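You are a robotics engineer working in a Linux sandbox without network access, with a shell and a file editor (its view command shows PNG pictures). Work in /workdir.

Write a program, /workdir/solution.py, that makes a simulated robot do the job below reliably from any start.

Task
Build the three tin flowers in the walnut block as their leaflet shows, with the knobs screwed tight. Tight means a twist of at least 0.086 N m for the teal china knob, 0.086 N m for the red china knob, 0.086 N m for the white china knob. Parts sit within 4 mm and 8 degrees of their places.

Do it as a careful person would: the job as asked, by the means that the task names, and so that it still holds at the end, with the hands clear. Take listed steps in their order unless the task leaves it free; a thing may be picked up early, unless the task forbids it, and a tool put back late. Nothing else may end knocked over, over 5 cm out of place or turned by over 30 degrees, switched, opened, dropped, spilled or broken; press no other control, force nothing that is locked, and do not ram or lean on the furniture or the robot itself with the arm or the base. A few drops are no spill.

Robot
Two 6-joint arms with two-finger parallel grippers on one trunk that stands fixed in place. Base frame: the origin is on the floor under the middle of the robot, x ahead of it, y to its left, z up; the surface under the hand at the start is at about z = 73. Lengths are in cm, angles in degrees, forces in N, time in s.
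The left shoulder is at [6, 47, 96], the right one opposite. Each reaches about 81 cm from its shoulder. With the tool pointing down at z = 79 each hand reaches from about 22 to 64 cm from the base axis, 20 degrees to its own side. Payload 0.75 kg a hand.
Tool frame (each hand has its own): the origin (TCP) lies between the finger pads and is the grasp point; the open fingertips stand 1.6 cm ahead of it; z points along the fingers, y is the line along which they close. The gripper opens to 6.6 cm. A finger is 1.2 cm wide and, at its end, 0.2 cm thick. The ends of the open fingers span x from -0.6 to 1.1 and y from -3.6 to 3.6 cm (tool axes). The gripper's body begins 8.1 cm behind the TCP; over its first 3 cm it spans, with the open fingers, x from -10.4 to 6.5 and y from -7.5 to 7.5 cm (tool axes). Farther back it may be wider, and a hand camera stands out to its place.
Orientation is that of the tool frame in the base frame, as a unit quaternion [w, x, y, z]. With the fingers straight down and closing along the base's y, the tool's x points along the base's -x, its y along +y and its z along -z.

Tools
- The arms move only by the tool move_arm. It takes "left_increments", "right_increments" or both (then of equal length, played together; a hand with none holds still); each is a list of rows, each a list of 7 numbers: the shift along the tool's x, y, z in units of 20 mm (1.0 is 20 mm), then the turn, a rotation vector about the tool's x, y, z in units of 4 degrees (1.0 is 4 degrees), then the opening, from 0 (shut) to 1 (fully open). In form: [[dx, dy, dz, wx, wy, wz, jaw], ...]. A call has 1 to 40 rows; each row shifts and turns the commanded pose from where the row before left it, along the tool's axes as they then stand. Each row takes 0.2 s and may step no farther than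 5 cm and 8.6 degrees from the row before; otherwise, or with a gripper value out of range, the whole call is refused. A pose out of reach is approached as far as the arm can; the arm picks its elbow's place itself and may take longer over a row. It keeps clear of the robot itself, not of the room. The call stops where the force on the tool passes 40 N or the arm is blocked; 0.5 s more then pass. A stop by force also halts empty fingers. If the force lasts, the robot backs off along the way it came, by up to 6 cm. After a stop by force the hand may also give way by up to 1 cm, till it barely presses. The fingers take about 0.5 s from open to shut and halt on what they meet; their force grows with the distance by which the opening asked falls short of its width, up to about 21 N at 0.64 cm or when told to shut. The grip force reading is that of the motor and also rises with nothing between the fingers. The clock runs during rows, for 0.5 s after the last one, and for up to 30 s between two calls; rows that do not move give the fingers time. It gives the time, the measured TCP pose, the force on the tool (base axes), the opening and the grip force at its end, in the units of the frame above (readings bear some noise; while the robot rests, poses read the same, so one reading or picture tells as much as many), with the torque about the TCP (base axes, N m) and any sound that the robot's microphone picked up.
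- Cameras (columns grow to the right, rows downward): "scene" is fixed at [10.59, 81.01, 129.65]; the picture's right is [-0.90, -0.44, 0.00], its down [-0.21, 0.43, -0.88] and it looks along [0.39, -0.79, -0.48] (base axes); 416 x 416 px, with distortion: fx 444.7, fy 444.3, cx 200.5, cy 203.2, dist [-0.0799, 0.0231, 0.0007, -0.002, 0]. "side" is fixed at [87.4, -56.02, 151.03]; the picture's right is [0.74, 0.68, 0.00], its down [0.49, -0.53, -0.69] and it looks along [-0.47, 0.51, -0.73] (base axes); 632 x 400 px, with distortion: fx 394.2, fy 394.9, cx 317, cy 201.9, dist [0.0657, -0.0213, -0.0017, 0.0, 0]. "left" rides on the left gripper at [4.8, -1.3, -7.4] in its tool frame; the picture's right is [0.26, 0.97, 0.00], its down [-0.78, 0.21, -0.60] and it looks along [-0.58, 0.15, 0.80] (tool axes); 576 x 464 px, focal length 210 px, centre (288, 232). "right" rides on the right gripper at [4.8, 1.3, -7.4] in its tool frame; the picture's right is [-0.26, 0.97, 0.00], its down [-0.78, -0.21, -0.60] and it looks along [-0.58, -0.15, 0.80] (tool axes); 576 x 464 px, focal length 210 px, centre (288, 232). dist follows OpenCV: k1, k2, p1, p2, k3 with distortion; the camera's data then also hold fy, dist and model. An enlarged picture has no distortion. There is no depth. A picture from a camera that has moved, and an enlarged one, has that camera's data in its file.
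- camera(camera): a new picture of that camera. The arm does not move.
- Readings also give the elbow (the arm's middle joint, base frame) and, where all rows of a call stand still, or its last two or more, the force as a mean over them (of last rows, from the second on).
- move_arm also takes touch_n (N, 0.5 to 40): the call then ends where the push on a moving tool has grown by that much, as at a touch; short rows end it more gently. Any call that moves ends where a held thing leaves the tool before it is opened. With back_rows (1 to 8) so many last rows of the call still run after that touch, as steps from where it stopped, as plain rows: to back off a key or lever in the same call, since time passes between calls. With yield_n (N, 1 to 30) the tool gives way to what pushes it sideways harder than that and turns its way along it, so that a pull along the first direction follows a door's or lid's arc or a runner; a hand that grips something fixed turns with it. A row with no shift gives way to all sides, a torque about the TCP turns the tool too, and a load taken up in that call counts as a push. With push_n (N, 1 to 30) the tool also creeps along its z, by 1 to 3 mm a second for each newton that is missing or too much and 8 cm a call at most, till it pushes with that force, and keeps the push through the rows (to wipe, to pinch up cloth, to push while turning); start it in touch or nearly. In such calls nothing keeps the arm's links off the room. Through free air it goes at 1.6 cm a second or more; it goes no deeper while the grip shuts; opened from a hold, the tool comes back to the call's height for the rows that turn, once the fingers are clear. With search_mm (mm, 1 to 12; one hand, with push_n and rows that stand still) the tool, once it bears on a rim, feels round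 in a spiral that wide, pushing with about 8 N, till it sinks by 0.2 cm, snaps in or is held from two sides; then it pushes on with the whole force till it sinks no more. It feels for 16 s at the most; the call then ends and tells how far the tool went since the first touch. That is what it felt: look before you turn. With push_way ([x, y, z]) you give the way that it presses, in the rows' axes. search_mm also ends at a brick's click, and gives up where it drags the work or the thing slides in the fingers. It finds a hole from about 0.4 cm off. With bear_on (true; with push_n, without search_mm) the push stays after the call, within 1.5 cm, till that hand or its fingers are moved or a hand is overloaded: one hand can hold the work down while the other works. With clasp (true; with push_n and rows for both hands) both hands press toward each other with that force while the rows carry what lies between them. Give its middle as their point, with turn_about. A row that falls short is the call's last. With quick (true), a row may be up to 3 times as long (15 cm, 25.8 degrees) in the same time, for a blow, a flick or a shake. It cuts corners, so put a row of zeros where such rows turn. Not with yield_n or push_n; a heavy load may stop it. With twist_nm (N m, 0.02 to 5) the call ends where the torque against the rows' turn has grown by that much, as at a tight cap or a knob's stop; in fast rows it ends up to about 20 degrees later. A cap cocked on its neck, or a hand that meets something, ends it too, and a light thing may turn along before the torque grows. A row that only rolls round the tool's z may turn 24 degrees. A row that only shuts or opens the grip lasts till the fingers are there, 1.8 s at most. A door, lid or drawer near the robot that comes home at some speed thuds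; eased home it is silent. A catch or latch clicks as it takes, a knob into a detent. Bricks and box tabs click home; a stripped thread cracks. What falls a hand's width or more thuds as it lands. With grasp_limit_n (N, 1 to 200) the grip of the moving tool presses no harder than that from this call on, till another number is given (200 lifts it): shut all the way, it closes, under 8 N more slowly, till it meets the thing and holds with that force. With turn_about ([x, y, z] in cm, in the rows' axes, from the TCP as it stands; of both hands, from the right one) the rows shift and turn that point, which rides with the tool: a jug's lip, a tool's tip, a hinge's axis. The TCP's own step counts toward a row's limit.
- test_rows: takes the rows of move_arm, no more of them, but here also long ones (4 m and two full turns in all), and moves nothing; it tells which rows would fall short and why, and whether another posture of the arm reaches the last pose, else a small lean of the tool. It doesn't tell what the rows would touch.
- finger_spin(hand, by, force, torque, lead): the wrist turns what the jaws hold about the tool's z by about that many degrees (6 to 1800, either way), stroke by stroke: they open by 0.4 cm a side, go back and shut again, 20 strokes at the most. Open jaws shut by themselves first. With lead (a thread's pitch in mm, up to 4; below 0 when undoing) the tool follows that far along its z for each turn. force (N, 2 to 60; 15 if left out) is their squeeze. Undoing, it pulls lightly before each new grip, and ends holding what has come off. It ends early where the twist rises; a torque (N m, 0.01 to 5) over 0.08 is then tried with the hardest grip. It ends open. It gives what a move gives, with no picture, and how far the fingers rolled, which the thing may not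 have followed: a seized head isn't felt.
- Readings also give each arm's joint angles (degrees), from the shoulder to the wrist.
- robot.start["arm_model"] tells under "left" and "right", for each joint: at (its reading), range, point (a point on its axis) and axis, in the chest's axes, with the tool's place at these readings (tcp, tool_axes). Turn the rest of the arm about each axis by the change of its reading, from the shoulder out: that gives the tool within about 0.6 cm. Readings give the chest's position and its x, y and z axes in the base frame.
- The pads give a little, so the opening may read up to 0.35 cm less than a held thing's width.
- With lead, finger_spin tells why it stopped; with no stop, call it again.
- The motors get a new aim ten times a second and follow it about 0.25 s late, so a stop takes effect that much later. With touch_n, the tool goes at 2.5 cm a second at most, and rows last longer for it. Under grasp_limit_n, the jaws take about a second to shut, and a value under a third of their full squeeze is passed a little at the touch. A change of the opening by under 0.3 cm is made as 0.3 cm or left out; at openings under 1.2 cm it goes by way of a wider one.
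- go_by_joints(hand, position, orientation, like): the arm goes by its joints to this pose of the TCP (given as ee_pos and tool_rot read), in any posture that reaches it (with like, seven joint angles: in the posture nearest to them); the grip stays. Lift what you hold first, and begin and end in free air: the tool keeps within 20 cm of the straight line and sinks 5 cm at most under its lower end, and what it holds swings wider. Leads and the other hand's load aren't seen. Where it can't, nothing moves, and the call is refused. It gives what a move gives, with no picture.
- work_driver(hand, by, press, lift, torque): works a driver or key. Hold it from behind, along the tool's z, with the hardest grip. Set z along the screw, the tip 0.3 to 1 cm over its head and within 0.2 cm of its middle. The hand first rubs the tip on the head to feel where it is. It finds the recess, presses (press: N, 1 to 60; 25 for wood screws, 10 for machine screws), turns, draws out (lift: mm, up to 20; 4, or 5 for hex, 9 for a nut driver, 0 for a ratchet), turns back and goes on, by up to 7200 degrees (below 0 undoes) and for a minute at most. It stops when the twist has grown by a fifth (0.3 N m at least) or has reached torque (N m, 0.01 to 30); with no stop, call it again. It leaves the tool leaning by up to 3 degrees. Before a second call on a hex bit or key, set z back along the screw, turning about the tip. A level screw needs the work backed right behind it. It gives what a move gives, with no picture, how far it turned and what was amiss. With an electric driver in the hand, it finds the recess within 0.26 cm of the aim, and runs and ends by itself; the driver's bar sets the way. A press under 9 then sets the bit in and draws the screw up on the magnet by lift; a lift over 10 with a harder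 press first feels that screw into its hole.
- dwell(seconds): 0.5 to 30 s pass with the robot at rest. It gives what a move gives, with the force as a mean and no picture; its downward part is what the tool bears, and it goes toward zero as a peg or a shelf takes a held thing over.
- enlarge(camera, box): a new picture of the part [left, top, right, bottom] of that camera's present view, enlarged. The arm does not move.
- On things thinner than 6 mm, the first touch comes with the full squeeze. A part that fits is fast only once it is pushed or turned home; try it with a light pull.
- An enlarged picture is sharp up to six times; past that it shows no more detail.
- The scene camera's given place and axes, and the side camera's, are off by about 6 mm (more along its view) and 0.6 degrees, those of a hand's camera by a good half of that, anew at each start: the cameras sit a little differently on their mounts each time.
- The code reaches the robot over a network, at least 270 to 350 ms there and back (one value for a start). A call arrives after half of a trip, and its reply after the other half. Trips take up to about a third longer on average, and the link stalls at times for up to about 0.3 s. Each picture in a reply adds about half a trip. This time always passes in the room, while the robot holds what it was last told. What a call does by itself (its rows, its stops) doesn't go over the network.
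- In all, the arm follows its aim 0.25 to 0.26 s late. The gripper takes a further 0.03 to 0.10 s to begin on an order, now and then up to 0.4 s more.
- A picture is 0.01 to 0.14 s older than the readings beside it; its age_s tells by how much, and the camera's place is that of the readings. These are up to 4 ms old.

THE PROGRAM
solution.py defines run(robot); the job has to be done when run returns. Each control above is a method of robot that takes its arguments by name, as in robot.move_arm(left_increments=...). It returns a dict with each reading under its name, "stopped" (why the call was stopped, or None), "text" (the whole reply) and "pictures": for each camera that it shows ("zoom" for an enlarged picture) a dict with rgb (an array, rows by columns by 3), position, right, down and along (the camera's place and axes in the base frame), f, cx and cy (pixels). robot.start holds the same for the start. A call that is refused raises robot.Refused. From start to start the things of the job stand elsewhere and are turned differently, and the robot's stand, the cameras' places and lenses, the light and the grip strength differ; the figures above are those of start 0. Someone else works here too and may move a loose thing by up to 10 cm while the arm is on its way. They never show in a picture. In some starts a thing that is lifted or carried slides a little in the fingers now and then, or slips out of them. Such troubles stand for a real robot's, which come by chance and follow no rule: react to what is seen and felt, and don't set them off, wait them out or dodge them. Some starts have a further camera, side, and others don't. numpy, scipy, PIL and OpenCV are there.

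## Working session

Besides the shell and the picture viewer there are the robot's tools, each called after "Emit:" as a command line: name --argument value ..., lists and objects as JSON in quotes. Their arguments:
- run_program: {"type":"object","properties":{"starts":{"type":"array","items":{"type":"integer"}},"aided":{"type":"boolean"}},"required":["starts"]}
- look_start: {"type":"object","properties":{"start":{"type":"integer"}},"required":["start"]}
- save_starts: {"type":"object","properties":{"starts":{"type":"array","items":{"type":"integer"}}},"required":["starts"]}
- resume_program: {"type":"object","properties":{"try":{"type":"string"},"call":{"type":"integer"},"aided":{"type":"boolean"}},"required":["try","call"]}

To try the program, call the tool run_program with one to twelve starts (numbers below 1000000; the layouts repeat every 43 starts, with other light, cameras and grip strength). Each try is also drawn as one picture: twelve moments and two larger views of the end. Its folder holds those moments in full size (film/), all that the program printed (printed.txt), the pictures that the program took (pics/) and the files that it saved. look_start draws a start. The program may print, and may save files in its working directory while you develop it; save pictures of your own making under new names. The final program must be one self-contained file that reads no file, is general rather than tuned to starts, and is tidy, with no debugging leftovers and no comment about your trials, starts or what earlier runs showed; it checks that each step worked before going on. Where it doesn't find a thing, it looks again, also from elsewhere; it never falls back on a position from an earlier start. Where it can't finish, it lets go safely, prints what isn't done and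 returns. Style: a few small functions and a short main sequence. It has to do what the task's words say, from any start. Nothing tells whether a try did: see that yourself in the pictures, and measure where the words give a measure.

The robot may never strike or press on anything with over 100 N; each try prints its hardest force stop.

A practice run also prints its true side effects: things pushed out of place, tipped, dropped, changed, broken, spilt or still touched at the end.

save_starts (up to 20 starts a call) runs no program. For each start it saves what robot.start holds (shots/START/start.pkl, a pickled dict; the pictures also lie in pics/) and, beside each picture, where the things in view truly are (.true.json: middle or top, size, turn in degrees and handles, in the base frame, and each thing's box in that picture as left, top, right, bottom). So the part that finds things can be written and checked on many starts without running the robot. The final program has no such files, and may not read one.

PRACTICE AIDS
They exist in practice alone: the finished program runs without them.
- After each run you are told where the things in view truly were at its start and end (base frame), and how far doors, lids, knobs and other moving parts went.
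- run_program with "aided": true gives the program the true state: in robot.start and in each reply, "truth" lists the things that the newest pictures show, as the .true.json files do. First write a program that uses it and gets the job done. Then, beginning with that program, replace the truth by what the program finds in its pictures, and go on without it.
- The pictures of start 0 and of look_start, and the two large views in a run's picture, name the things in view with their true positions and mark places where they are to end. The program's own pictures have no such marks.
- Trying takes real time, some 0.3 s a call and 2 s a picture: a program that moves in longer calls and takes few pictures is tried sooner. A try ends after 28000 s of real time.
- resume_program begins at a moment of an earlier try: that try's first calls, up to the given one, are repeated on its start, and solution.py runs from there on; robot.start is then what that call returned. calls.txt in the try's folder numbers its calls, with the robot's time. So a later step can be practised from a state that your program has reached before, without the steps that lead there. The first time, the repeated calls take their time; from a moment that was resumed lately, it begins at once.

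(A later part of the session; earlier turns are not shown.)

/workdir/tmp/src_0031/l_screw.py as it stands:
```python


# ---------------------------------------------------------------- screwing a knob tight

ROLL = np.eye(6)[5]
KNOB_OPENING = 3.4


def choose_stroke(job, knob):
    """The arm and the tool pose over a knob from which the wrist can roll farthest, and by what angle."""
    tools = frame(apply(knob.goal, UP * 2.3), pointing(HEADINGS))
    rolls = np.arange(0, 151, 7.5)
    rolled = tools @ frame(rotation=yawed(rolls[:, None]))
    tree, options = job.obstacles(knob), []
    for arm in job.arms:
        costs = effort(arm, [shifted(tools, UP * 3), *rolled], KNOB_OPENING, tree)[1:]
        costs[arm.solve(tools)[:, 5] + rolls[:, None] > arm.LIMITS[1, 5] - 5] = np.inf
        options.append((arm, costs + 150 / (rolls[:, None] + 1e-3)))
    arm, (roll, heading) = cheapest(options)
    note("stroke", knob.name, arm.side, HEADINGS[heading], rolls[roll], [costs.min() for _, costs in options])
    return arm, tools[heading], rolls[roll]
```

```bash
cd /workdir; cat src/k_skills.py
```

```text
# ---------------------------------------------------------------- measuring at close range

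def refit(part, pose, views, spread, axes=None, others=(), least=0.4):
    """Fit a part near where it should be, and with more slack if it does not show well there."""
    best = fit(part.shape, pose, views, spread, axes, others)
    if best[1] < 0.65:
        wider = fit(part.shape, pose, views, np.multiply(spread, 3), axes, others)[0]
        best = max(best, fit(part.shape, wider, views, spread, axes, others), key=lambda result: result[1])
    note("   refit", part.name, best[1], off(pose, best[0]), views=views, fits=[(part.shape, best[0])])
    if best[1] < least:
        raise Trouble(f"the {part.name} is not where it should be")
    return best[0]


def measure_load(arm, view, spread, others=()):
    """Correct the pose of the held part in the hand."""
    held = refit(arm.part, arm.pose @ arm.load, [view], spread, arm.pose @ frame(PAD), others)
    arm.load = inverse(arm.pose) @ held


def measure_block(job, view, slack, others=()):
    spread = [slack, slack, 0.01, 0.01, 0.01, 5 * slack]
    others = [*job.solids(job.block), *others]
    job.update(job.block, refit(job.block, job.block.pose, [view], spread, others=others, least=0.3))


def inspect(job, part, views):
    """Measure how a part sits on its base; it counts as mounted only if the views show it there."""
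    others = job.near(part.goal[:3, 3], part)
    if part.base is job.block:
        axes, spread, starts = shifted(part.goal, UP), [0.05, 0.05, 0.2, 1, 1, 0.01], [part.goal]
    else:
        axes, spread, starts = None, [0.07, 0.07, 0.15, 1, 1, 7], part.goal @ SPINS[:len(SPINS) // symmetry(part.shape)]
    if part.shape is KNOB:
        starts = np.r_[starts, shifted(starts, -UP * THREAD)]
    fits = [fit(part.shape, start, views, spread, axes, others) for start in starts]
    fits.append(fit(part.shape, max(fits, key=lambda result: result[1])[0], views, spread, axes, others))
    pose, share = max(fits, key=lambda result: result[1])
    part.mounted = share > 0.55
    if part.mounted:
        job.update(part, pose)
    note("   sits", part.name, share, part.mounted and misfit(part), views=views, fits=[(part.shape, pose)])
    return part.mounted


def misfit(part):
    """How high a mounted part is over its seat, and by what angle it is turned from it."""
    error = inverse(part.goal) @ part.pose
    return error[2, 3], 0 if part.shape in ROUND else wrap(heading_of(error[:3, 0]), 360 / part.shape.fold)


def check_seat(job, arm, part):
    """Inspect a part from where the hand is, and from elsewhere if it does not show."""
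    if not inspect(job, part, [zoom(arm, apply(part.goal, part.shape.corners), 1.5)]):
        if not inspect(job, part, look_at(job, part.shape, part.goal, 2)):
            raise Trouble(f"the {part.name} is not on its seat")


# ---------------------------------------------------------------- taking up and setting down

def close_on(arm, tool, thickness):
    """From a little way back, bring the open fingers to a pose and shut them on something this thick."""
    arm.line(backed(tool, 1.5))
    arm.line(tool, 1)
    arm.settle(tool, PAD)
    note("   at", apply(arm.pose, PAD) - apply(tool, PAD))
    arm.grip(0)
    arm.grip(0)
    note("   width", arm.width)
    if not -0.6 < arm.width - thickness < 0.3:
        raise Trouble("the fingers did not close on the part as they should")


def let_go(arm, opening):
    """Open the fingers and draw them back."""
    arm.part = None
    arm.grip(opening)
    arm.line(within_reach(arm, backed(arm.pose, 4)))


def pick(job, arm, part, index):
    """Take a loose part up with one of its grasps."""
    grasps, openings, _ = grasps_of(part.shape)
    opening, tool = openings[index[0], 0, 0], part.pose @ grasps[index]
    note("pick", part.name, arm.side, part.pose[:3, 3], "tilt", tilt_of(part.pose), "lean", LEANS[index[1]], "az", HEADINGS[index[2]])
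    travel(job, arm, backed(off_ground(tool, opening), 4), opening)
    views, others = [zoom(arm, apply(part.pose, part.shape.corners), 1.2)], job.near(part.pose[:3, 3], part) + job.fixtures[:1]
    pose, share = fit_lying(part.shape, part.pose, views, others, 0.25)
    note("   seen", share, off(part.pose, pose), views=views, fits=[(part.shape, pose)])
    if share < 0.45:
        raise Trouble(f"the {part.name} is not where it was")
    part.pose = pose
    tools = pose @ SPINS @ grasps[index]
    tool = off_ground(max(tools, key=lambda other: np.sum(other[:3, :3] * tool[:3, :3])), opening)
    close_on(arm, tool, HOLDS[part.shape][index[0]][1])
    arm.part, arm.load, arm.opening = part, inverse(arm.pose) @ pose, opening
    arm.line(shifted(arm.pose, UP * 3), 1)
    measure_load(arm, zoom(arm, apply(arm.pose @ arm.load, part.shape.corners), 0.8), [0.15, 0.1, 0.1, 1.5, 2, 5])


def free_spot(job, part, arms):
    """A spot with room around it, handy for these arms."""
    spots = GROUND[::3, ::3].reshape(-1, 3)
    spots = spots[(room(spots, [(MAT_RIM, frame())]) > 4) & (np.abs(spots[:, 0]) < 14) & (np.abs(spots[:, 1]) < 46)]
    space = room(spots, job.solids(part) + job.fixtures + job.reserved)
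    costs = (7.5 - space).clip(0) ** 2 / 3 + 0.03 * length(spots - part.pose[:3, 3])
    for arm in arms:
        costs += (np.abs(length((spots - apply(arm.base, arm.shoulder))[:, :2]) - 43) - 7).clip(0) ** 2 / 60
    return spots[costs.argmin()] + UP * floor(spots[costs.argmin()])


def set_down(job, arm, spot):
    """Put the held part down at a spot: upright if the arm can, else so that it will be easier to take up."""
    part, poses = arm.part, resting(arm.part.shape, arm.load, spot)
    tools = poses @ inverse(arm.load)
    outward = poses[..., :3, 2] @ unit((spot - apply(arm.base, arm.shoulder)) * [1, 1, 0])
    costs = handling(arm, tools, arm.opening, job.obstacles()) + untidiness(part.shape, LEANS[:, None]) + 2 * outward
    turning = np.abs(arm.solve(tools)[..., 5] - arm.joints[5]) / 400
    index = cheapest([(arm, costs + turning)])[1]
    note("set down", part.name, spot, LEANS[index[0]], costs[index])
    tool = off_ground(tools[index], arm.opening)
    travel(job, arm, shifted(tool, UP * 2))
    arm.line(shifted(tool, UP * -0.1), 0.5, free=False)
    part.pose = arm.pose @ arm.load
    part.pose = frame([*part.pose[:2, 3], poses[index][2, 3] - 0.05], poses[index][:3, :3])
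    let_go(arm, arm.opening)
    return LEANS[index[0]] == 0


def picking(job, part):
    """For each arm, the cost of taking a part up with each of its grasps."""
    grasps, openings, costs = grasps_of(part.shape)
    tree = job.obstacles(part)
    return {arm: handling(arm, part.pose @ grasps, openings, tree) + costs for arm in job.arms}


def staging(job, part, arm, spot):
    """For each grasp, the cost of setting a part down at a spot."""
    grasps, openings, _ = grasps_of(part.shape)
    costs = handling(arm, frame(spot) @ grasps, openings, job.obstacles(part)).min(2, keepdims=True)
    return np.min([np.roll(costs, round(tilt / 7.5), 1) + untidiness(part.shape, tilt) for tilt in LEANS], 0)


def shift_part(job, part, options):
    """Move a part by the cheapest of these options: an arm and a spot, with the cost of each grasp."""
    (arm, spot), index = cheapest(options)
    pick(job, arm, part, index)
    if not set_down(job, arm, spot) and not examine(job, part):
        raise Trouble(f"the {part.name} is not where it was set down")


# ---------------------------------------------------------------- bringing the block within reach

FINGERTIP = np.array([0.27, 0, 1.67])
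# Tool poses in the block's frame, with the fingertips at the mouths of two neighbouring holes.
PINCHES = frame(grid([-3.6, 3.6], [0], [3.8]), pointing(np.array([[-90], [90]]), np.array([0, 10, 20, 30]))) @ frame(-FINGERTIP)


def working_place(job):
    """A place for the block, across the near side of the mat, where each stem lies straight under one of the hands."""
    x, y, _ = np.mean([apply(arm.base, arm.shoulder) for arm in job.arms], 0)
    yaw = 90 * np.sign(job.block.pose[1, 0] + 1e-9)
    return frame([max(x + 26, 5.7 - MAT_SIDES[0]), y - 3, 0], yawed(yaw))


def in_the_way(job, place):
    """A part that lies where the block is to pass or to stand; None if there is none."""
    for part in job.parts:
        if part.pose is not None and not part.mounted:
            corners = apply(part.pose, part.shape.corners)
            if room(corners, job.reserved).min() < 1.5 or room(corners, [(BLOCK, place)]).min() < 3:
                return part


def drag_block(job, place):
    """Pinch the block by two of its holes, and slide it as far toward a place as one arm can."""
    path, tree = between(job.block.pose, place, 2, 6), job.obstacles(job.block)
    way = [backed(job.block.pose @ PINCHES, 4), job.block.pose @ PINCHES] + [pose @ PINCHES for pose in path]
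    short = np.linspace(20, 0, len(path)).reshape(-1, 1, 1, 1) + np.array([1, 0.3, 0, 0])
    arm, (last, *index) = cheapest((arm, effort(arm, way, 6.6, tree)[2:] + short) for arm in job.arms)
    pinch = PINCHES[tuple(index)]
    note("drag", arm.side, last, len(path), index)
    travel(job, arm, shifted(job.block.pose @ pinch, UP * 4), 6.6)
    measure_block(job, zoom(arm, [apply(job.block.pose @ pinch, FINGERTIP)], 7), 0.3)
    tool = job.block.pose @ pinch
    arm.line(shifted(tool, UP * 0.8))
    arm.settle(shifted(tool, UP * 0.8), FINGERTIP)
    arm.line(shifted(tool, UP * -0.6), 0.3, free=False)
    arm.grip(0)
    note("   width", arm.width)
    if arm.width < 5:
        raise Trouble("the fingertips missed the block's holes")
    arm.follow(arm.solve(shifted(between(job.block.pose, path[last], 0.8, 2) @ pinch, UP * -0.5)), free=False)
    reached = arm.pose @ inverse(pinch)
    job.update(job.block, frame(reached[:3, 3] * [1, 1, 0], yawed(heading_of(reached[:3, 0]))))
    arm.grip(6.6)
    arm.line(within_reach(arm, shifted(arm.pose, UP * 7)))
    measure_block(job, snap(arm), 0.4)


def bring_block(job):
    place = working_place(job)
    for _ in range(20):
        if length(apply(job.block.pose, BLOCK.corners) - apply(place, BLOCK.corners)).max() < 2.2:
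            job.reserved = []
            return
        job.reserved = [(BLOCK, pose) for pose in (job.block.pose, *between(job.block.pose, place, 3, 10))]
        part = in_the_way(job, place)
        if part is None:
            drag_block(job, place)
            continue
        spots = {arm: free_spot(job, part, [arm]) for arm in job.arms}
        shift_part(job, part, [((arm, spots[arm]), costs + staging(job, part, arm, spots[arm]))
                               for arm, costs in picking(job, part).items()])
    raise Trouble("the block does not get to its place")


# ---------------------------------------------------------------- mounting a part

def by_symmetry(shape, costs):
    """The least of the costs of all grasps that hold a part alike."""
    return np.tile(costs.reshape(*costs.shape[:2], symmetry(shape), -1).min(2), symmetry(shape))


def ways_to_fetch(job, part, mounts):
    """Options for a loose part, with each grasp's cost: an arm, and a spot to set it down at first, or None."""
    grasps, openings, unwilling = grasps_of(part.shape)
    picks, tree = picking(job, part), job.obstacles(part)
    options = [((arm, None), picks[arm] + mounts[arm]) for arm in job.arms]
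    if min(costs.min() for _, costs in options) > 3:
        for arm in job.arms:
            for taker in job.arms:
                if np.isfinite(picks[arm].min() + mounts[taker].min()):
                    spot = free_spot(job, part, [arm, taker])
                    onward = (handling(taker, frame(spot) @ grasps, openings, tree) + unwilling + mounts[taker]).min()
                    options.append(((arm, spot), picks[arm] + staging(job, part, arm, spot) + onward + 2))
    note("fetch", part.name, [(arm.side, spot is None, costs.min()) for (arm, spot), costs in options], [m.min() for m in mounts.values()])
    return options


def fetch(job, part):
    """Get a part, or a like one, into a hand that can mount it, by way of a free spot if it must be gripped anew."""
    grasps, openings, _ = grasps_of(part.shape)
    tree = job.obstacles(part)
    mounts = {arm: by_symmetry(part.shape, mounting(arm, part, part.goal @ grasps, openings, tree).min(0)) for arm in job.arms}
    for _ in range(5):
        ways = {other: ways_to_fetch(job, other, mounts) for other in job.parts
                if (other.shape, other.paint) == (part.shape, part.paint) and other.pose is not None and not other.mounted}
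        if not ways:
            raise Trouble(f"the {part.name} is not in sight")
        best = min(ways, key=lambda other: min(costs.min() for _, costs in ways[other]))
        part.pose, best.pose = best.pose, part.pose
        (arm, spot), index = cheapest(ways[best])
        if spot is None:
            pick(job, arm, part, index)
            return arm
        shift_part(job, part, ways[best])
    raise Trouble(f"the {part.name} cannot be brought into a good grasp")


def choose_seat(job, arm):
    """Of the turns at which the held part sits right, the handiest: its seat so turned, and the height of letting go."""
    part = arm.part
    spins = SPINS if part.shape in ROUND else SPINS[::len(SPINS) // part.shape.fold]
    tools = part.goal @ spins @ inverse(arm.load)
    costs = mounting(arm, part, tools, arm.opening, job.obstacles())
    level, spin = cheapest([(arm, costs + np.abs(arm.solve(tools)[:, 5] - arm.joints[5]) / 600)])[1]
    note("   seat", costs[level, spin], "release", release_heights(part)[level], "heading", heading_of(-tools[spin, :3, 0]))
    return part.seat @ spins[spin], release_heights(part)[level]


def line_up(job, arm):
    """With the held part standing off its base, measure where both truly are."""
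    part, held = arm.part, arm.pose @ arm.load
    view = zoom(arm, np.r_[apply(held, part.shape.corners), apply(part.goal, [[0, 0, 0], [0, 0, part.entry]])], 1.2)
    measure_load(arm, view, [0.1, 0.05, 0.05, 1, 1.5, 3])
    load = [(part.shape, arm.pose @ arm.load)]
    if part.base is job.block:
        measure_block(job, view, 0.15, load)
    else:
        stem, others = part.base, job.solids(part.base) + load
        others = [solid for solid in others if room(stem.pose[:3, 3], [solid]) < 8]
        job.update(stem, refit(stem, stem.pose, [view], [0.05, 0.05, 0.01, 1, 1, 0.01], shifted(stem.pose, UP), others, 0.3))


def engage(job, arm, seat):
    """Bring the held part over its base and press it on lightly; True if it went on."""
    part, foot = arm.part, arm.load[:3, 3]
    tool = part.base.pose @ seat @ frame(UP * part.entry) @ inverse(arm.load)
    arm.line(shifted(tool, UP * 1.5))
    arm.line(shifted(tool, UP * 0.5))
    arm.settle(shifted(tool, UP * 0.5), foot)
    above = apply(arm.pose, foot) - apply(tool, foot)
    arm.line(shifted(tool, UP * -0.8), 0.3, free=False)
    sunk = (apply(tool, foot) - apply(arm.pose, foot))[2]
    note("   engage", above, apply(arm.pose, foot) - apply(tool, foot), arm.reply[arm.side + "_force"], arm.width)
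    return sunk > min(0.45, part.entry * 0.55)


def press_home(job, arm, seat, height):
    """Lead the held part down to a height over its seat, let go, and check that it is there."""
    part = arm.part
    tool = part.base.pose @ seat @ frame(UP * (height - 0.1)) @ inverse(arm.load)
    arm.line(tool, 0.6, free=False)
    note("   home", apply(arm.pose, arm.load[:3, 3]) - apply(tool, arm.load[:3, 3]), arm.reply[arm.side + "_force"], arm.width, arm.joints)
    part.pose, part.mounted = part.goal, True
    let_go(arm, arm.opening)
    check_seat(job, arm, part)


def mount(job, arm):
    """Lead the held part into its hole or over its stem."""
    part = arm.part
    seat, height = choose_seat(job, arm)
    for _ in range(4):
        travel(job, arm, stand_off(part.base.pose @ seat @ frame(UP * part.entry) @ inverse(arm.load)))
        line_up(job, arm)
        if engage(job, arm, seat):
            return press_home(job, arm, seat, height)
        arm.line(shifted(arm.pose, UP * 2))
    raise Trouble(f"the {part.name} does not go on")


def adjust(job, part):
    """Grip a mounted part again, if an arm can, to turn it right and press it home."""
    grasps, openings, unwilling = grasps_of(part.shape)
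    tools, tree = part.pose @ grasps, job.obstacles(part)
    way = [tools, backed(tools, 1.5), backed(tools, 4)]
    options = [(arm, effort(arm, way, openings, tree)[-1] + unwilling) for arm in job.arms]
    note("adjust", part.name, [costs.min() for _, costs in options])
    if min(costs.min() for _, costs in options) < 9:
        arm, index = cheapest(options)
        arm.opening = openings[index[0], 0, 0]
        travel(job, arm, backed(tools[index], 4), arm.opening)
        check_seat(job, arm, part)
        pose = max(part.pose @ SPINS, key=lambda spun: np.trace((spun @ grasps[index])[:3, :3].T @ tools[index][:3, :3]))
        close_on(arm, pose @ grasps[index], HOLDS[part.shape][index[0]][1])
        arm.part, arm.load = part, inverse(arm.pose) @ part.pose
        spin = heading_of((inverse(part.goal) @ part.pose)[:3, 0]) - misfit(part)[1]
        press_home(job, arm, part.seat @ frame(rotation=yawed(spin)), 0)


def add_part(job, part):
    if not part.mounted:
        mount(job, fetch(job, part))
    for _ in range(2):
        height, angle = misfit(part)
        if height > 0.25 or abs(angle) > 3:
            adjust(job, part)
```

```bash
cd /workdir; cat src/l_screw.py src/m_main.py exp/dbg.py exp/m1.py exp/k3.py
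```

```text
# ---------------------------------------------------------------- screwing a knob tight

KNOB_GRIP, KNOB_OPENING = 2.3, 3.4  # the TCP's height over a knob that has just caught its thread; the open jaws' width
TWIST = 0.15  # N m beyond the wrist's own friction, well over the 0.086 that count as tight


def choose_stroke(job, knob):
    """The arm and the tool pose over a knob from which the wrist can roll far, and by what angle."""
    tools, rolls = frame(apply(knob.goal, UP * KNOB_GRIP), pointing(HEADINGS)), np.arange(0, 151, 7.5)[:, None]
    way, tree, options = [shifted(tools, UP * 4), *tools @ frame(rotation=yawed(rolls))], job.obstacles(knob), []
    for arm in job.arms:
        costs = effort(arm, way, KNOB_OPENING, tree)[1:] + 150 / (rolls + 1e-3)
        options.append((arm, np.where(arm.solve(tools)[:, 5] + rolls < arm.LIMITS[1, 5] - 5, costs, np.inf)))
    arm, (roll, heading) = cheapest(options)
    note("stroke", knob.name, arm.side, HEADINGS[heading], rolls[roll], [costs.min() for _, costs in options])
    return arm, tools[heading], rolls[roll, 0]


def screw(job, knob):
    """Turn a knob stroke by stroke, till two strokes running are stopped by its twist."""
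    arm, tool, stroke = choose_stroke(job, knob)
    travel(job, arm, shifted(tool, UP * 4), KNOB_OPENING)
    check_seat(job, arm, knob)
    tool = shifted(tool, (knob.pose - knob.goal)[:3, 3] * [1, 1, 0])
    travel(job, arm, shifted(tool, UP * 4), KNOB_OPENING)
    arm.line(shifted(tool, UP))
    arm.line(tool, 1)
    arm.settle(tool)
    start, stops = arm.aim.copy(), 0
    for _ in range(int(3000 / stroke)):
        arm.grip(KNOB_OPENING, start)
        arm.grip(0, start + np.eye(6)[5] * stroke, twist_nm=TWIST)
        stops = stops + 1 if arm.reply["stopped"] else 0
        note("   turn", _, stops, arm.joints[5] - start[5], arm.reply[arm.side + "_torque"][2], arm.width, arm.pose[:3, 3] - tool[:3, 3], [l for l in arm.reply["text"].split("\n") if "sound" in l.lower()])
        if stops == 2 or arm.width < 2:
            break
    let_go(arm, KNOB_OPENING)
    check_seat(job, arm, knob)
    if stops < 2 or misfit(knob)[0] > 0.3 - THREAD:
        raise Trouble(f"the {knob.name} is not screwed down")


# ---------------------------------------------------------------- main sequence

def build(job, part):
    add_part(job, part)
    if part.shape is KNOB:
        screw(job, part)


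def recover(job):
    """Free the hands: set down what is still held, and see whether what slipped out fell onto its seat."""
    for arm in [arm for arm in job.arms if not arm.parked]:
        part = arm.part
        arm.mishaps.append(arm.pose)
        if part and arm.width > 0.2 and not part.mounted:
            near_base = length((arm.pose @ arm.load - part.goal)[:2, 3]) < 1
            rise = (part.goal - arm.pose @ arm.load)[2, 3] + part.entry + 1.5 if near_base else 3
            arm.line(within_reach(arm, shifted(arm.pose, UP * max(rise, 1))), 1)
            set_down(job, arm, free_spot(job, part, [arm]))
        else:
            let_go(arm, min(arm.width + 1.2, 6.6))
            if part:
                inspect(job, part, look_at(job, part.shape, part.goal, 2))


def persist(job, step, *arguments):
    """Do a step; after any trouble free the hands, look over the table again and try once more."""
    for attempt in range(5):
        try:
            if attempt and job.fixtures:
                recover(job)
                survey(job)
            return step(job, *arguments)
        except Trouble as trouble:
            print("Trouble:", trouble)
            note("TROUBLE", trouble, [(arm.side, arm.joints, arm.width) for arm in job.arms if not arm.parked])
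    raise Trouble("too many tries")

import pickle,time,os
np.set_printoptions(precision=2,suppress=True,linewidth=200,legacy='1.25')
DBG=dict(n=0,calls=0,job=None)
def off(a,b):
    D=inverse(a)@b;return f'd{b[:3,3]-a[:3,3]} r{turn_of(D[:3,:3]).round(1)}'
def fmt(x):
    if isinstance(x,(float,np.floating)): return f'{x:.2f}'
    if isinstance(x,(list,tuple)): return '('+' '.join(map(fmt,x))+')'
    return str(x)
def note(*a,views=(),fits=(),survey_views=None,job=None):
    if survey_views:
        Pk(open(f"job{DBG['calls']:04d}.pkl",'wb')).dump(job);pickle.dump([dumpv(v) for v in survey_views],open(f"survey{DBG['calls']:04d}.pkl",'wb'))
        a+=('block',job.block.pose[:3,3],heading_of(job.block.pose[:3,0]),'missing',[p.name for p in job.parts if p.pose is None],'tilted',[(p.name,round(float(tilt_of(p.pose)))) for p in job.parts if p.pose is not None and tilt_of(p.pose)>5])
    tag=''
    for v in views:
        im=np.clip(v.rgb*1.15,0,255).astype('u1')
        for shape,pose in fits:
            for x,y in v.project(apply(pose,shape.edges(apply(inverse(pose),v.pose[:3,3]))[0])):
                if abs(x)+abs(y)<9999: cv2.circle(im,(int(x*16),int(y*16)),14,(255,0,255),-1,cv2.LINE_AA,4)
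        DBG['n']+=1;tag+=f" #{DBG['n']}";cv2.putText(im,f"{DBG['n']} "+' '.join(map(fmt,a[:3])).strip()[:40],(5,20),0,.6,(255,255,0),2);cv2.imwrite(f"v{DBG['n']:03d}.jpg",im[...,::-1])
        pickle.dump(dict(v=dumpv(v),fits=[(NAMES[s],p) for s,p in fits],pose=v.pose,tool=v.tool),open(f"v{DBG['n']:03d}.pkl",'wb'))
    print(f"[{DBG['calls']}]",*map(fmt,a),tag,file=open('log.txt','a'),flush=True)
NAMES={v:k for k,v in list(globals().items()) if isinstance(v,Shape)}
def dumpv(v): return dict({k:x for k,x in v.__dict__.items() if k in('joints','width','focal','centre','size','in_tool')},side=v.arm.side,png=cv2.imencode('.jpg',v.rgb,[1,97])[1])
class Budget(Exception): pass
class Counting:
    def __init__(s,r): s.r=r;s.start=r.start;s.Refused=r.Refused
    def __getattr__(s,n):
        def f(**k):
            DBG['calls']+=1
            if DBG['calls']>DBG.get('budget',1e9): raise Budget()
            r=getattr(s.r,n)(**k);DBG['t']=r.get('t',DBG.get('t'))
            if 'truth' in r and r.get('pictures'): pickle.dump((DBG['calls'],r['truth']),open('truth.pkl','ab'))
            return r
        return f
class Pk(pickle.Pickler):
    def persistent_id(s,o):
        if isinstance(o,Shape): return NAMES.get(o)
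        if isinstance(o,Counting): return 'robot'
        if isinstance(o,type) and o.__name__ in('Job','Part','Arm','View'): return o.__name__
    def reducer_override(s,o):
        if isinstance(o,(Job,Part,Arm,View)):
            d={k:x for k,x in o.__dict__.items() if k not in('paints','reply')}
            if isinstance(o,View): d={k:x for k,x in d.items() if k not in('rgb','fingers')}
            return object.__new__,(type(o),),d
        return NotImplemented
def checkpoint(job,tag=''):
    Pk(open(f"job{DBG['calls']:04d}.pkl",'wb')).dump(job);note('== checkpoint',tag,f"cpu {time.process_time():.0f} t {DBG.get('t')}")
def restore(robot,run,call):
    class U(pickle.Unpickler):
        def persistent_load(s,n): return robot if n=='robot' else globals()[n]
    job=U(open(f'/workdir/runs/{run}/job{call:04d}.pkl','rb')).load();DBG['calls']=call
    if robot:
        for a in job.arms: a.read(robot.start)
    for a in job.arms: a.__dict__.setdefault('mishaps',[])
    return job
def run(robot):
    job=Job(Counting(robot));DBG['budget']=1500
    try:
        persist(job,survey);checkpoint(job,'survey')
        persist(job,bring_block);checkpoint(job,'block')
        for part in job.parts:
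            persist(job,build,part);checkpoint(job,part.name)
        print('all done')
    except Trouble as t: print('Not done',t)
    except Budget: print('out of budget');return
    park(job,job.arms);checkpoint(job,'end')
def yaws(robot,x0):
    T=robot.camera(camera='scene')['truth']
    T=T['things'] if isinstance(T,dict) else T
    return ' '.join(f"{t['name'].split()[-1]}:{t['yaw']:.0f}/{t['tilt']:.0f}"+(f"z{t['centre'][2]}" if 'knob' in t['name'] else '') for t in T if abs(t['centre'][1]-x0)<1 and t['centre'][0]<38 or 'block' in t['name'])
def roll(arm,a0,a1,step=8,**o):
    try: arm.send([arm.a0+ROLL*a for a in np.linspace(a0,a1,int(np.ceil(abs(a1-a0)/step))+1)[1:]],**o);return None
    except Trouble as t: return str(t)
def over(job,knob):
    arm,tool,stroke=choose_stroke(job,knob)
    travel(job,arm,shifted(tool,UP*3),KNOB_OPENING);arm.line(shifted(tool,UP));arm.line(tool,1);arm.settle(tool);arm.a0=arm.aim.copy();return arm,stroke,tool
def st(arm): return f"lag {arm.aim[5]-arm.joints[5]:.2f} M {arm.reply[arm.side+'_torque'][2]} w {arm.width} F {arm.reply[arm.side+'_finger_force']} j6 {arm.joints[5]-arm.a0[5]:.1f}"
def run(robot):
    robot=Counting(robot);job=restore(robot,'023_start3',706);white,teal,red=job.parts[-3:]
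    arm,stroke,tool=over(job,teal);print(yaws(robot,4.3));total=0
    while total<1940:
        arm.grip(0);r=roll(arm,0,stroke);total+=stroke;note(total,r,st(arm),arm.pose[:3,3]-tool[:3,3]);arm.grip(KNOB_OPENING);roll(arm,stroke,0)
    print(total,yaws(robot,4.3));high=0
    for k in range(4):
        arm.grip(0)
        for a in range(0,150,10):
            roll(arm,a,a+10,5);total+=10;high+=arm.aim[5]-arm.joints[5]>1.1;print(total,st(arm),yaws(robot,4.3))
            if high>5: break
        arm.grip(KNOB_OPENING);print('open',yaws(robot,4.3));roll(arm,a+10,0)
        if high>5: break
    arm.line(shifted(tool,UP*4))
    for knob,y,o in((red,-2.8,{}),(white,-10.05,dict(grasp_limit_n=8))):
        arm,stroke,tool=over(job,knob);print(knob.name,yaws(robot,y));total=0;stops=0
        while total<2600 and stops<2:
            arm.grip(0,**o);r=roll(arm,0,stroke,twist_nm=.12);total+=stroke;note(total,r,st(arm),arm.pose[:3,3]-tool[:3,3]);stops+=bool(r)
            if r or total>2100: print(total,r,st(arm),yaws(robot,y))
            now=arm.joints[5]-arm.a0[5];arm.grip(KNOB_OPENING);roll(arm,now,0)
        print('end',yaws(robot,y));arm.line(shifted(tool,UP*4))
    park(job,job.arms)
```

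```bash
cd /workdir; cat src/c_shapes.py src/h_plan.py
```

```text
# ---------------------------------------------------------------- what the things look like

MAT_LEVEL = 74.2  # over the floor; once the arms are calibrated, all places count from the middle of the mat's top
TABLE_Z = -1.2
MAT_SIDES = np.array([16.45, 37.0, 16.45, 37.0])  # from the mat's middle: ahead, left, back, right
TABLE_SIDES = np.array([60.6, 49.4, 21.4, 69.5])
TABLE_HUE = np.array([-0.205, -0.04])  # hues are counted from the mat's

# Paints: the direction (degrees) and distance of their hue from the mat's, and their log brightness against it.
PAINTS = dict(green=((188, 225), (0.31, 9), (-9, 9)), brass=((145, 172), (0.48, 9), (-9, 9)),
              copper=((112, 143), (0.58, 9), (-9, 9)), walnut=((108, 143), (0.25, 0.75), (-9, -0.3)),
              dark=((90, 178), (0.05, 0.35), (-9, -0.5)), silver=((112, 152), (0.1, 0.2), (-1, 9)),
              white=((112, 155), (0.1, 0.28), (-0.35, 9)), teal=((235, 275), (0.22, 9), (-9, 9)),
              red=((75, 112), (0.5, 9), (-9, 9)), any=((-1, 361), (-1, 9), (-9, 9)))
GLARE = -0.11, 0.11, 0.4

UPRIGHT, TIPPED, LYING, UPTURNED = (0, 0), (8, 55), (65, 115), (180, 180)  # ranges of tilt

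# Sections of the gripper in the tool frame: z, then from and to in x and in y (a finger's from its opening).
FINGER = np.array([(-8.5, -2.1, 2.1, 0.9, 2.5), (-6.2, -2.7, 2.6, 0.9, 2.5), (-5.3, -2.95, 2.9, 0.85, 2.55),
                   (-3.7, -2.35, 1.85, 0.62, 2.4), (1.67, -0.27, 0.8, -0.03, 0.13)])


def lathe(profile, angles=np.arange(0, 360, 15), waves=0.0):
    """Rings of a turned piece. A profile row holds radius, height and how deep the waves cut in."""
    radius, height, depth = np.array([(*row, 0)[:3] for row in profile], float).T[:, :, None]
    radius, angles = np.maximum(radius - depth * waves, 1e-3), np.radians(angles)
    return np.stack(np.broadcast_arrays(radius * np.cos(angles), radius * np.sin(angles), height), -1)


def slab(profile, middle=(0, 0, 0)):
    """Rings of a piece with square corners. A profile row holds half length, half width and height."""
    return np.array([[(x, y, z), (-x, y, z), (-x, -y, z), (x, -y, z)] for x, y, z in profile]) + middle


def box(x, y, bottom, top, middle=(0, 0, 0)):
    return slab([(1e-3, 1e-3, bottom), (x, y, bottom), (x, y, top), (1e-3, 1e-3, top)], middle)


def share_out(sizes, each):
    """One sample for so much of the summed sizes: the item that it falls in, and how far along that."""
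    ends = np.cumsum(sizes)
    marks = np.arange(each / 2, sizes.sum(), each)
    items = np.searchsorted(ends, marks)
    return items, ((ends[items] - marks) / sizes[items])[:, None]


def spread_out(points, count, spacing=1.0):
    """So many of these points, each as far as can be from those before."""
    chosen, distances = [], np.full(len(points), np.inf)
    for _ in range(count):
        chosen.append(points[distances.argmax()])
        distances = np.minimum(distances, length(points - chosen[-1]) / spacing)
    return np.array(chosen)


class Shape:
    """A solid made of stacks of rings, with points along its edges and over its skin."""

    def __init__(self, *pieces, spacing=0.07, grain=0.3, crease=0.85, rests=(UPRIGHT,), fold=12):
        self.rests, self.fold = rests, fold  # the tilts at which it lies still; its symmetry about z
        faces, normals, edges = [], [], []
        for rings in pieces:
            ahead = np.roll(rings, -1, 1)
            normal = unit(np.cross(ahead[1:] - rings[:-1], rings[1:] - ahead[:-1]))
            faces.append(np.stack([rings[:-1], ahead[:-1], ahead[1:], rings[1:]], 2).reshape(-1, 4, 3))
            normals.append(normal.reshape(-1, 3))
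            edges += [np.stack(group, 2).reshape(-1, 4, 3) for group in (
                (rings[1:-1], ahead[1:-1], normal[:-1], normal[1:]),
                (rings[:-1], rings[1:], normal, np.roll(normal, 1, 1)))]
        self.faces, self.normals, edges = (np.concatenate(group) for group in (faces, normals, edges))
        items, shares = share_out(length(edges[:, 1] - edges[:, 0]), spacing)
        start, end, self.sides = edges[items, 0], edges[items, 1], edges[items, 2:]
        self.points, self.tangents = start + shares * (end - start), unit(end - start)
        self.sharp = np.sum(self.sides[:, 0] * self.sides[:, 1], 1) < crease
        a, b, c, d = np.swapaxes(self.faces, 0, 1)
        items, u = share_out(length(np.cross(c - a, d - b)) / 2, grain ** 2)
        v = np.arange(len(u))[:, None] * 0.618 % 1
        self.skin = (a[items] * u + b[items] * (1 - u)) * v + (d[items] * u + c[items] * (1 - u)) * (1 - v)
        self.corners = spread_out(np.r_[self.faces[:, 0], self.skin], 130)
        self.height = self.faces[..., 2].max()
        self.middle = UP * self.height / 2
        self.radius = length(self.skin - self.middle).max()

    def hides(self, eye, points):
        """Which of these points the solid hides from an eye."""
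        depths = np.sum((self.faces[:, 0] - eye) * self.normals, 1)
        corners, normals, rays = self.faces[depths < 0] - eye, self.normals[depths < 0], points - eye
        walls = np.cross(corners, np.roll(corners, -1, 1))
        hidden = (rays - 0.12 * unit(rays)) @ normals.T < depths[depths < 0]
        for wall in np.swapaxes(walls, 0, 1):
            hidden &= rays @ wall.T <= 0
        return hidden.any(1)

    def edges(self, eye):
        """Points on the outline and on the creases that an eye sees, and the directions of these lines."""
        facing = np.sum(self.sides * (eye - self.points)[:, None], 2) > 0
        seen = np.flatnonzero((facing[:, 0] != facing[:, 1]) | (facing[:, 0] & self.sharp))
        seen = seen[~self.hides(eye, self.points[seen])]
        return self.points[seen], self.tangents[seen]


def make_finger(side):
    rings = np.array([[(x1, y1, z), (x0, y1, z), (x0, y0, z), (x1, y0, z)] for z, x0, x1, y0, y1 in FINGER])
    return Shape((rings * [1, side, 1])[:, ::side], grain=0.12)


def fingers_at(tool, width):
    return [(finger, tool @ frame([0, side * width / 2, 0])) for finger, side in zip(FINGERS, (1, -1))]


def tube(profile, **waves):
    """A turned piece with a bore for the stem."""
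    top = profile[-1][1]
    return lathe([(0.335, 0.07), (0.41, 0), *profile, (0.335, top), (0.335, 0.07)], **waves)


def make_sleeve():
    outline = np.array([(0.72, -0.2), (1.5, -0.75), (2.28, -0.68), (3.13, 0), (2.28, 0.68), (1.5, 0.75), (0.72, 0.2)])
    rings = [np.c_[(outline - [2, 0]) * size + [2, 0], np.full(7, side)]
             for size, side in ((1e-3, -1), (1, -1), (1, 1), (1e-3, 1))]
    leaf = np.array(rings) @ [[1, 0, 0.52], [0, 1, 0], [-0.04, 0, 0.075]] + [0, 0, 0.06]
    return Shape(tube([(0.8, 0), (0.8, 2.13), (0.72, 2.2)]), leaf, leaf * [-1, -1, 1], rests=(UPRIGHT, TIPPED, LYING, UPTURNED), fold=2)


def make_spindle(height):
    beads = [(0.895 - 0.055 * np.cos(z * 2 * np.pi / 1.6), z) for z in np.linspace(0.4, height - 0.4, round(height / 0.4) - 1)]
    return Shape(tube([(0.7, 0), (0.82, 0.14), *beads, (0.82, height - 0.14), (0.7, height)]), rests=(UPRIGHT, LYING))


def make_tin():
    angles = np.arange(0, 360, 5)
    profile = [(1.65, 0), (2.88, 1.3, 0.29), (2.78, 1.33, 0.29), (1.6, 0.2)]
    return Shape(tube(profile, angles=angles, waves=1 - np.abs(np.cos(np.radians(angles * 6)))), rests=(UPRIGHT, TIPPED, UPTURNED))


def make_pinion():
    angles = np.add.outer(np.arange(0, 360, 30), [-9.6, -4, 4, 9.6]).ravel()
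    profile = [(1.39, 0, 0.28), (1.39, 0.3, 0.28), (0.8, 0.3), (0.8, 1.12), (0.72, 1.2)]
    return Shape(tube(profile, angles=angles, waves=np.tile([1, 0, 0, 1], 12)), rests=(UPRIGHT, TIPPED, (115, 150), UPTURNED))


def make_knob():
    angles = np.arange(0, 360, 9)
    profile = [(0, 1.2), (0.335, 1.2), (0.335, 0), (0.7, 0), (0.7, 0.38), (1.22, 0.72, 0.08), (1.31, 1.0, 0.09),
               (1.31, 1.68, 0.09), (1.05, 2.0, 0.05), (0.4, 2.18), (0, 2.2)]
    return Shape(lathe(profile, angles, np.sin(np.radians(angles * 5)) ** 2), crease=0.55, rests=(UPRIGHT, TIPPED, LYING, UPTURNED), fold=10)


def make_stem(height):
    return Shape(box(0.59, 0.59, 0, 3.2), lathe([(0.295, 3.2), (0.295, height - 0.1), (0.2, height), (0, height)]),
                 rests=(UPRIGHT, LYING), fold=4)


def make_block():
    body = slab([(1e-3, 1e-3, 0), (11.2, 4.2, 0), (11.2, 4.2, 1.47), (10.8, 3.8, 1.58), (10.8, 3.8, 3.78),
                 (1e-3, 1e-3, 3.8)])
    holes = [slab([(0.72, 0.72, 3.8), (0.67, 0.67, 3.8), (0.63, 0.63, 3.6)], (x, 0, 0)) for x in (-7.2, 0, 7.2)]
    return Shape(body, *holes, grain=0.6, fold=2)


BLOCK = make_block()
FINGERS = make_finger(1), make_finger(-1)
SLEEVE, TIN, PINION, KNOB = make_sleeve(), make_tin(), make_pinion(), make_knob()
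SHORT_SPINDLE, LONG_SPINDLE = make_spindle(3.2), make_spindle(6.4)
SHORT_STEM, MIDDLE_STEM, TALL_STEM = make_stem(7.8), make_stem(11.05), make_stem(14.3)
FIXTURES = Shape(box(1.4, 8.5, 0, 1.6, (12, 24.5, 0)), *(box(1.6, 1.6, 0, 0.8, (3, y, 0)) for y in (20, 29)), grain=0.4)
LEAFLET = Shape(np.concatenate([slab([(1e-3, 1e-3, 0), (11, 21, 0)], (11, 0, 0)), slab([(0.2, 21, 26.5)], (15, 0, 0))]),
                grain=0.8)
MAT_RIM = Shape(slab([(*MAT_SIDES[:2], -0.6), (*MAT_SIDES[:2], 0)]))
GRIPPER = Shape(box(3.35, 7.6, -11, -8.1, (0.15, 0, 0)), box(3.75, 2.2, -14, -9.2, (-6.95, 0, 0)),
                box(1.5, 2.7, -9.5, -6.4, (5, 0, 0)), box(4, 4, -23, -11), grain=0.5)


# ---------------------------------------------------------------- keeping clear of things

def hand_points():
    """Points over the hand, denser toward the tips; the way that each goes as the jaws open, and its safety margin."""
    counts = 170, 170, 280
    points = np.concatenate([spread_out(shape.skin, count, 4.7 - shape.skin[:, 2])
                             for shape, count in zip((*FINGERS, GRIPPER), counts)])
    opens = np.repeat([[0, 0.5, 0], [0, -0.5, 0], [0, 0, 0]], counts, 0)
    return points, opens, np.repeat([0.16, 0.16, 0.45], counts) - 0.07 * points[:, 2]


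HAND, OPENS, MARGINS = hand_points()
DECK_EDGE = 18.5, 84  # x and z, in the robot's frame, of the top front edge of what the arms stand on


def hand_at(tools, opening):
    return apply(tools, HAND + np.multiply.outer(opening, OPENS))


def gaps(points, tree, most):
    """How far these points are from the obstacles and from the ground, which may be brushed."""
    return np.minimum(tree.query(points, distance_upper_bound=most)[0], points[..., 2] - floor(points) + 0.45)


def clearance(arm, joints, opening, tree, most=3):
    """The least gap that hand and forearm leave to the obstacles and to the robot's deck, at each of these joint readings."""
    tools, elbows = arm.tool(joints), apply(arm.base, arm.elbow(joints + arm.offsets))
    forearm = np.linspace(apply(tools, [0, 0, -arm.hand]), elbows, 9)[1:6]
    deck = length((hand_at(arm.forward(joints), opening)[..., ::2] - DECK_EDGE).clip(0)).min(-1) - 0.5
    return np.min([(gaps(hand_at(tools, opening), tree, most) - MARGINS).min(-1), gaps(forearm, tree, 8).min(0) - 4.5, deck], 0)


def squeeze(gap, ample):
    """A cost that grows from 0 to 1 as a gap shrinks from ample to nothing, and is infinite beyond that."""
    return np.where(gap > 0, (1 - np.minimum(gap / ample, 1)) ** 2, np.inf)


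def effort(arm, way, opening, tree):
    """How awkward it is to take the tool up to each pose of a way, for many ways at once; infinite where it can't."""
    lean = 180 - tilt_of(way[0])
    worst, costs = np.where(lean < 55, 0.0, np.inf), []
    for tools in way:
        left = np.isfinite(worst)
        joints, openings = arm.solve(tools[left]), np.broadcast_to(opening, left.shape)[left]
        cost = 1.5 * squeeze(arm.slack(joints), 12)
        for mishap in arm.mishaps:
            cost += 3 * (length(apply(tools[left], np.eye(3) * 6) - apply(mishap, np.eye(3) * 6)).max(-1) < 4)
        able = np.isfinite(cost)
        cost[able] += 4 * squeeze(clearance(arm, joints[able], openings[able], tree), 0.9)
        worst[left] = np.maximum(worst[left], cost)
        costs.append(worst + (lean / 35) ** 2)
    return np.array(costs)


def cheapest(options):
    """From pairs of a choice and an array of costs: the choice and the index of the least cost."""
    choice, costs = min(options, key=lambda option: option[1].min())
    if np.isinf(costs.min()):
        raise Trouble("no arm gets there without touching something")
    return choice, np.unravel_index(costs.argmin(), costs.shape)


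def within_reach(arm, pose):
    """This pose, drawn toward the shoulder as far as it takes to reach it."""
    inward = unit((apply(arm.base, arm.shoulder) - pose[:3, 3]) * [1, 1, 0])
    poses = shifted(pose, np.arange(0, 20, 0.25)[:, None] * inward)
    return poses[np.argmax(arm.solve(poses)[:, 2] > arm.LIMITS[0, 2] - 4)]


def route(arm, goal, opening, tree):
    """Joint readings that lead up, across and down to a goal, as low as the obstacles allow."""
    def gap(path):
        least = clearance(arm, path, opening, tree, 4)
        if arm.part:
            least = np.minimum(least, gaps(apply(arm.tool(path) @ arm.load, arm.part.shape.corners), tree, 4).min(-1))
        return least

    def stairs(pose, rise):
        path = arm.solve(np.r_[[pose], between(pose, within_reach(arm, shifted(pose, UP * rise)), 1.5)])
        spare = gap(path)
        return path, spare.min() - min(spare[0], 1) + 0.4

    rises, trials = (0, 3, 6, 10, 15, 21), []
    ups, downs = ({rise: stairs(pose, rise) for rise in rises} for pose in (arm.pose, goal))
    for first, last in sorted(((first, last) for first in rises for last in rises), key=sum):
        (up, spare_up), (down, spare_down) = ups[first], downs[last]
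        across = arm.sweep(up[-1], down[-1])
        spare = min(spare_up, spare_down, gap(np.linspace(up[-1], down[-1], 3 * len(across))).min() - 1.5)
        legs = [up[1::2], [up[-1]] * 2] * bool(first) + [across] + [[down[-1]] * 2, down[::2][::-1]] * bool(last)
        trials.append((spare, np.concatenate(legs)))
        if spare > 0:
            break
    return max(trials, key=lambda trial: trial[0])[1]


# ---------------------------------------------------------------- choosing a grasp

PAD = np.array([0.27, 0, 1.2])  # the point between the pads that is brought to a part's axis
LEANS, HEADINGS = np.arange(-180, 180, 7.5), np.arange(0, 360, 15)
SPINS = frame(rotation=yawed(HEADINGS))
# Where each part may be gripped: the height on its axis, its thickness there, and how unwillingly.
HOLDS = {SLEEVE: [(1.75, 1.6, 0)], TIN: [(1.0, 5.7, 0)], PINION: [(1.05, 1.6, 0), (0.3, 2.75, 8)], KNOB: [(1.35, 2.6, 0)],
         SHORT_SPINDLE: [(2.4, 1.85, 0)], LONG_SPINDLE: [(5.6, 1.85, 0), (4.0, 1.85, 0.3)],
         **{stem: [(stem.height - 2.5, 0.6, 0)] for stem in (SHORT_STEM, MIDDLE_STEM, TALL_STEM)}}
ROUND = KNOB, SHORT_SPINDLE, LONG_SPINDLE  # these sit right at any turn


def symmetry(shape):
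    """From how many of the headings a part is gripped alike."""
    return 12 if shape in ROUND else shape.fold


@lru_cache(None)
def grasps_of(shape):
    """Tool poses in a part's frame by hold, lean and heading; the openings for them, and how unwillingly each is used."""
    height, thickness, cost = np.array(HOLDS[shape]).T[..., None, None]
    grasps = frame(height[..., None] * UP, pointing(HEADINGS, LEANS[:, None])) @ frame(-PAD)
    sector = grasps[:, :, :len(HEADINGS) // symmetry(shape)]
    hands = np.concatenate([hand_at(backed(sector, back), thickness + 1) for back in range(4)], -2)
    wings = np.r_[shape.skin[length(shape.skin[:, :2]) > max(thickness.max() / 2 + 0.2, 1.2)], [UP * 99]]
    body, wings = (cKDTree(skin).query(hands, distance_upper_bound=1.2)[0].min(-1) for skin in (shape.skin, wings))
    cost = cost + 4 * squeeze(body - 0.2, 0.28) + 3 * squeeze(wings, 1.1)
    return grasps, np.minimum(thickness + 1.2, 6.6), np.tile(cost, symmetry(shape))


def off_ground(tools, opening):
    """These tool poses, raised a little where the fingertips would touch the ground."""
    hand = hand_at(tools, opening)
    return shifted(tools, UP * np.clip(0.15 - (hand[..., 2] - floor(hand)).min(-1, keepdims=True), 0, 0.35))


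def backed(tools, distance):
    return tools @ frame(-UP * distance)


def handling(arm, tools, opening, tree):
    """The effort of taking a part up, or of setting it down, with the tool at these poses."""
    clear = off_ground(tools, opening)
    way = [clear, backed(clear, 1.5), backed(clear, 4), shifted(clear, UP * 3)]
    return effort(arm, way, opening, tree)[-1] + 12 * tools[..., 2, 1] ** 2 + 4 * (clear - tools)[..., 2, 3]


def stand_off(tools):
    """A pose over these from which the camera sees both the part in the hand and the place under it."""
    ahead = -unit(tools[..., :3, 0] * [1, 1, 0]) * (3.2 + 8 * tools[..., 2:3, 0])
    return shifted(tools, UP * 3.5 + ahead)


def release_heights(part):
    """Heights over its seat at which a part may be let go."""
    return np.linspace(max(part.entry - 1.2, 0), 0, int(part.entry / 1.5) + 1)


def mounting(arm, part, tools, opening, tree):
    """The effort of leading a part to its seat, where the tool has these poses, for each height of letting go."""
    heights = release_heights(part)
    way = [shifted(tools, UP * part.entry), stand_off(shifted(tools, UP * part.entry))]
    costs = effort(arm, way + [shifted(tools, UP * height) for height in heights], opening, tree)[2:]
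    return (costs.T + heights * (0.6 if part.shape in ROUND else 1.5 if part.shape is SLEEVE else 2.5)).T


def untidiness(shape, tilts):
    """How unwillingly a part is set down at these tilts."""
    falls = (LYING in shape.rests) & (np.abs(tilts) != 90)
    return np.where(tilts == 0, 0, 6 + np.abs(tilts) / 15 + 6 * falls)


def resting(shape, load, spot):
    """Poses of a held part on the ground at a spot, by its tilt between the pads (LEANS) and its turn (HEADINGS)."""
    axis = unit(load[1, :3] * [1, 1, 0])
    poses = SPINS @ frame(rotation=np.array([[turn(axis * tilt)] for tilt in LEANS])) @ frame(-shape.middle)
    return shifted(poses, spot + UP * (0.05 - apply(poses, shape.corners)[..., 2].min(-1, keepdims=True)))
```

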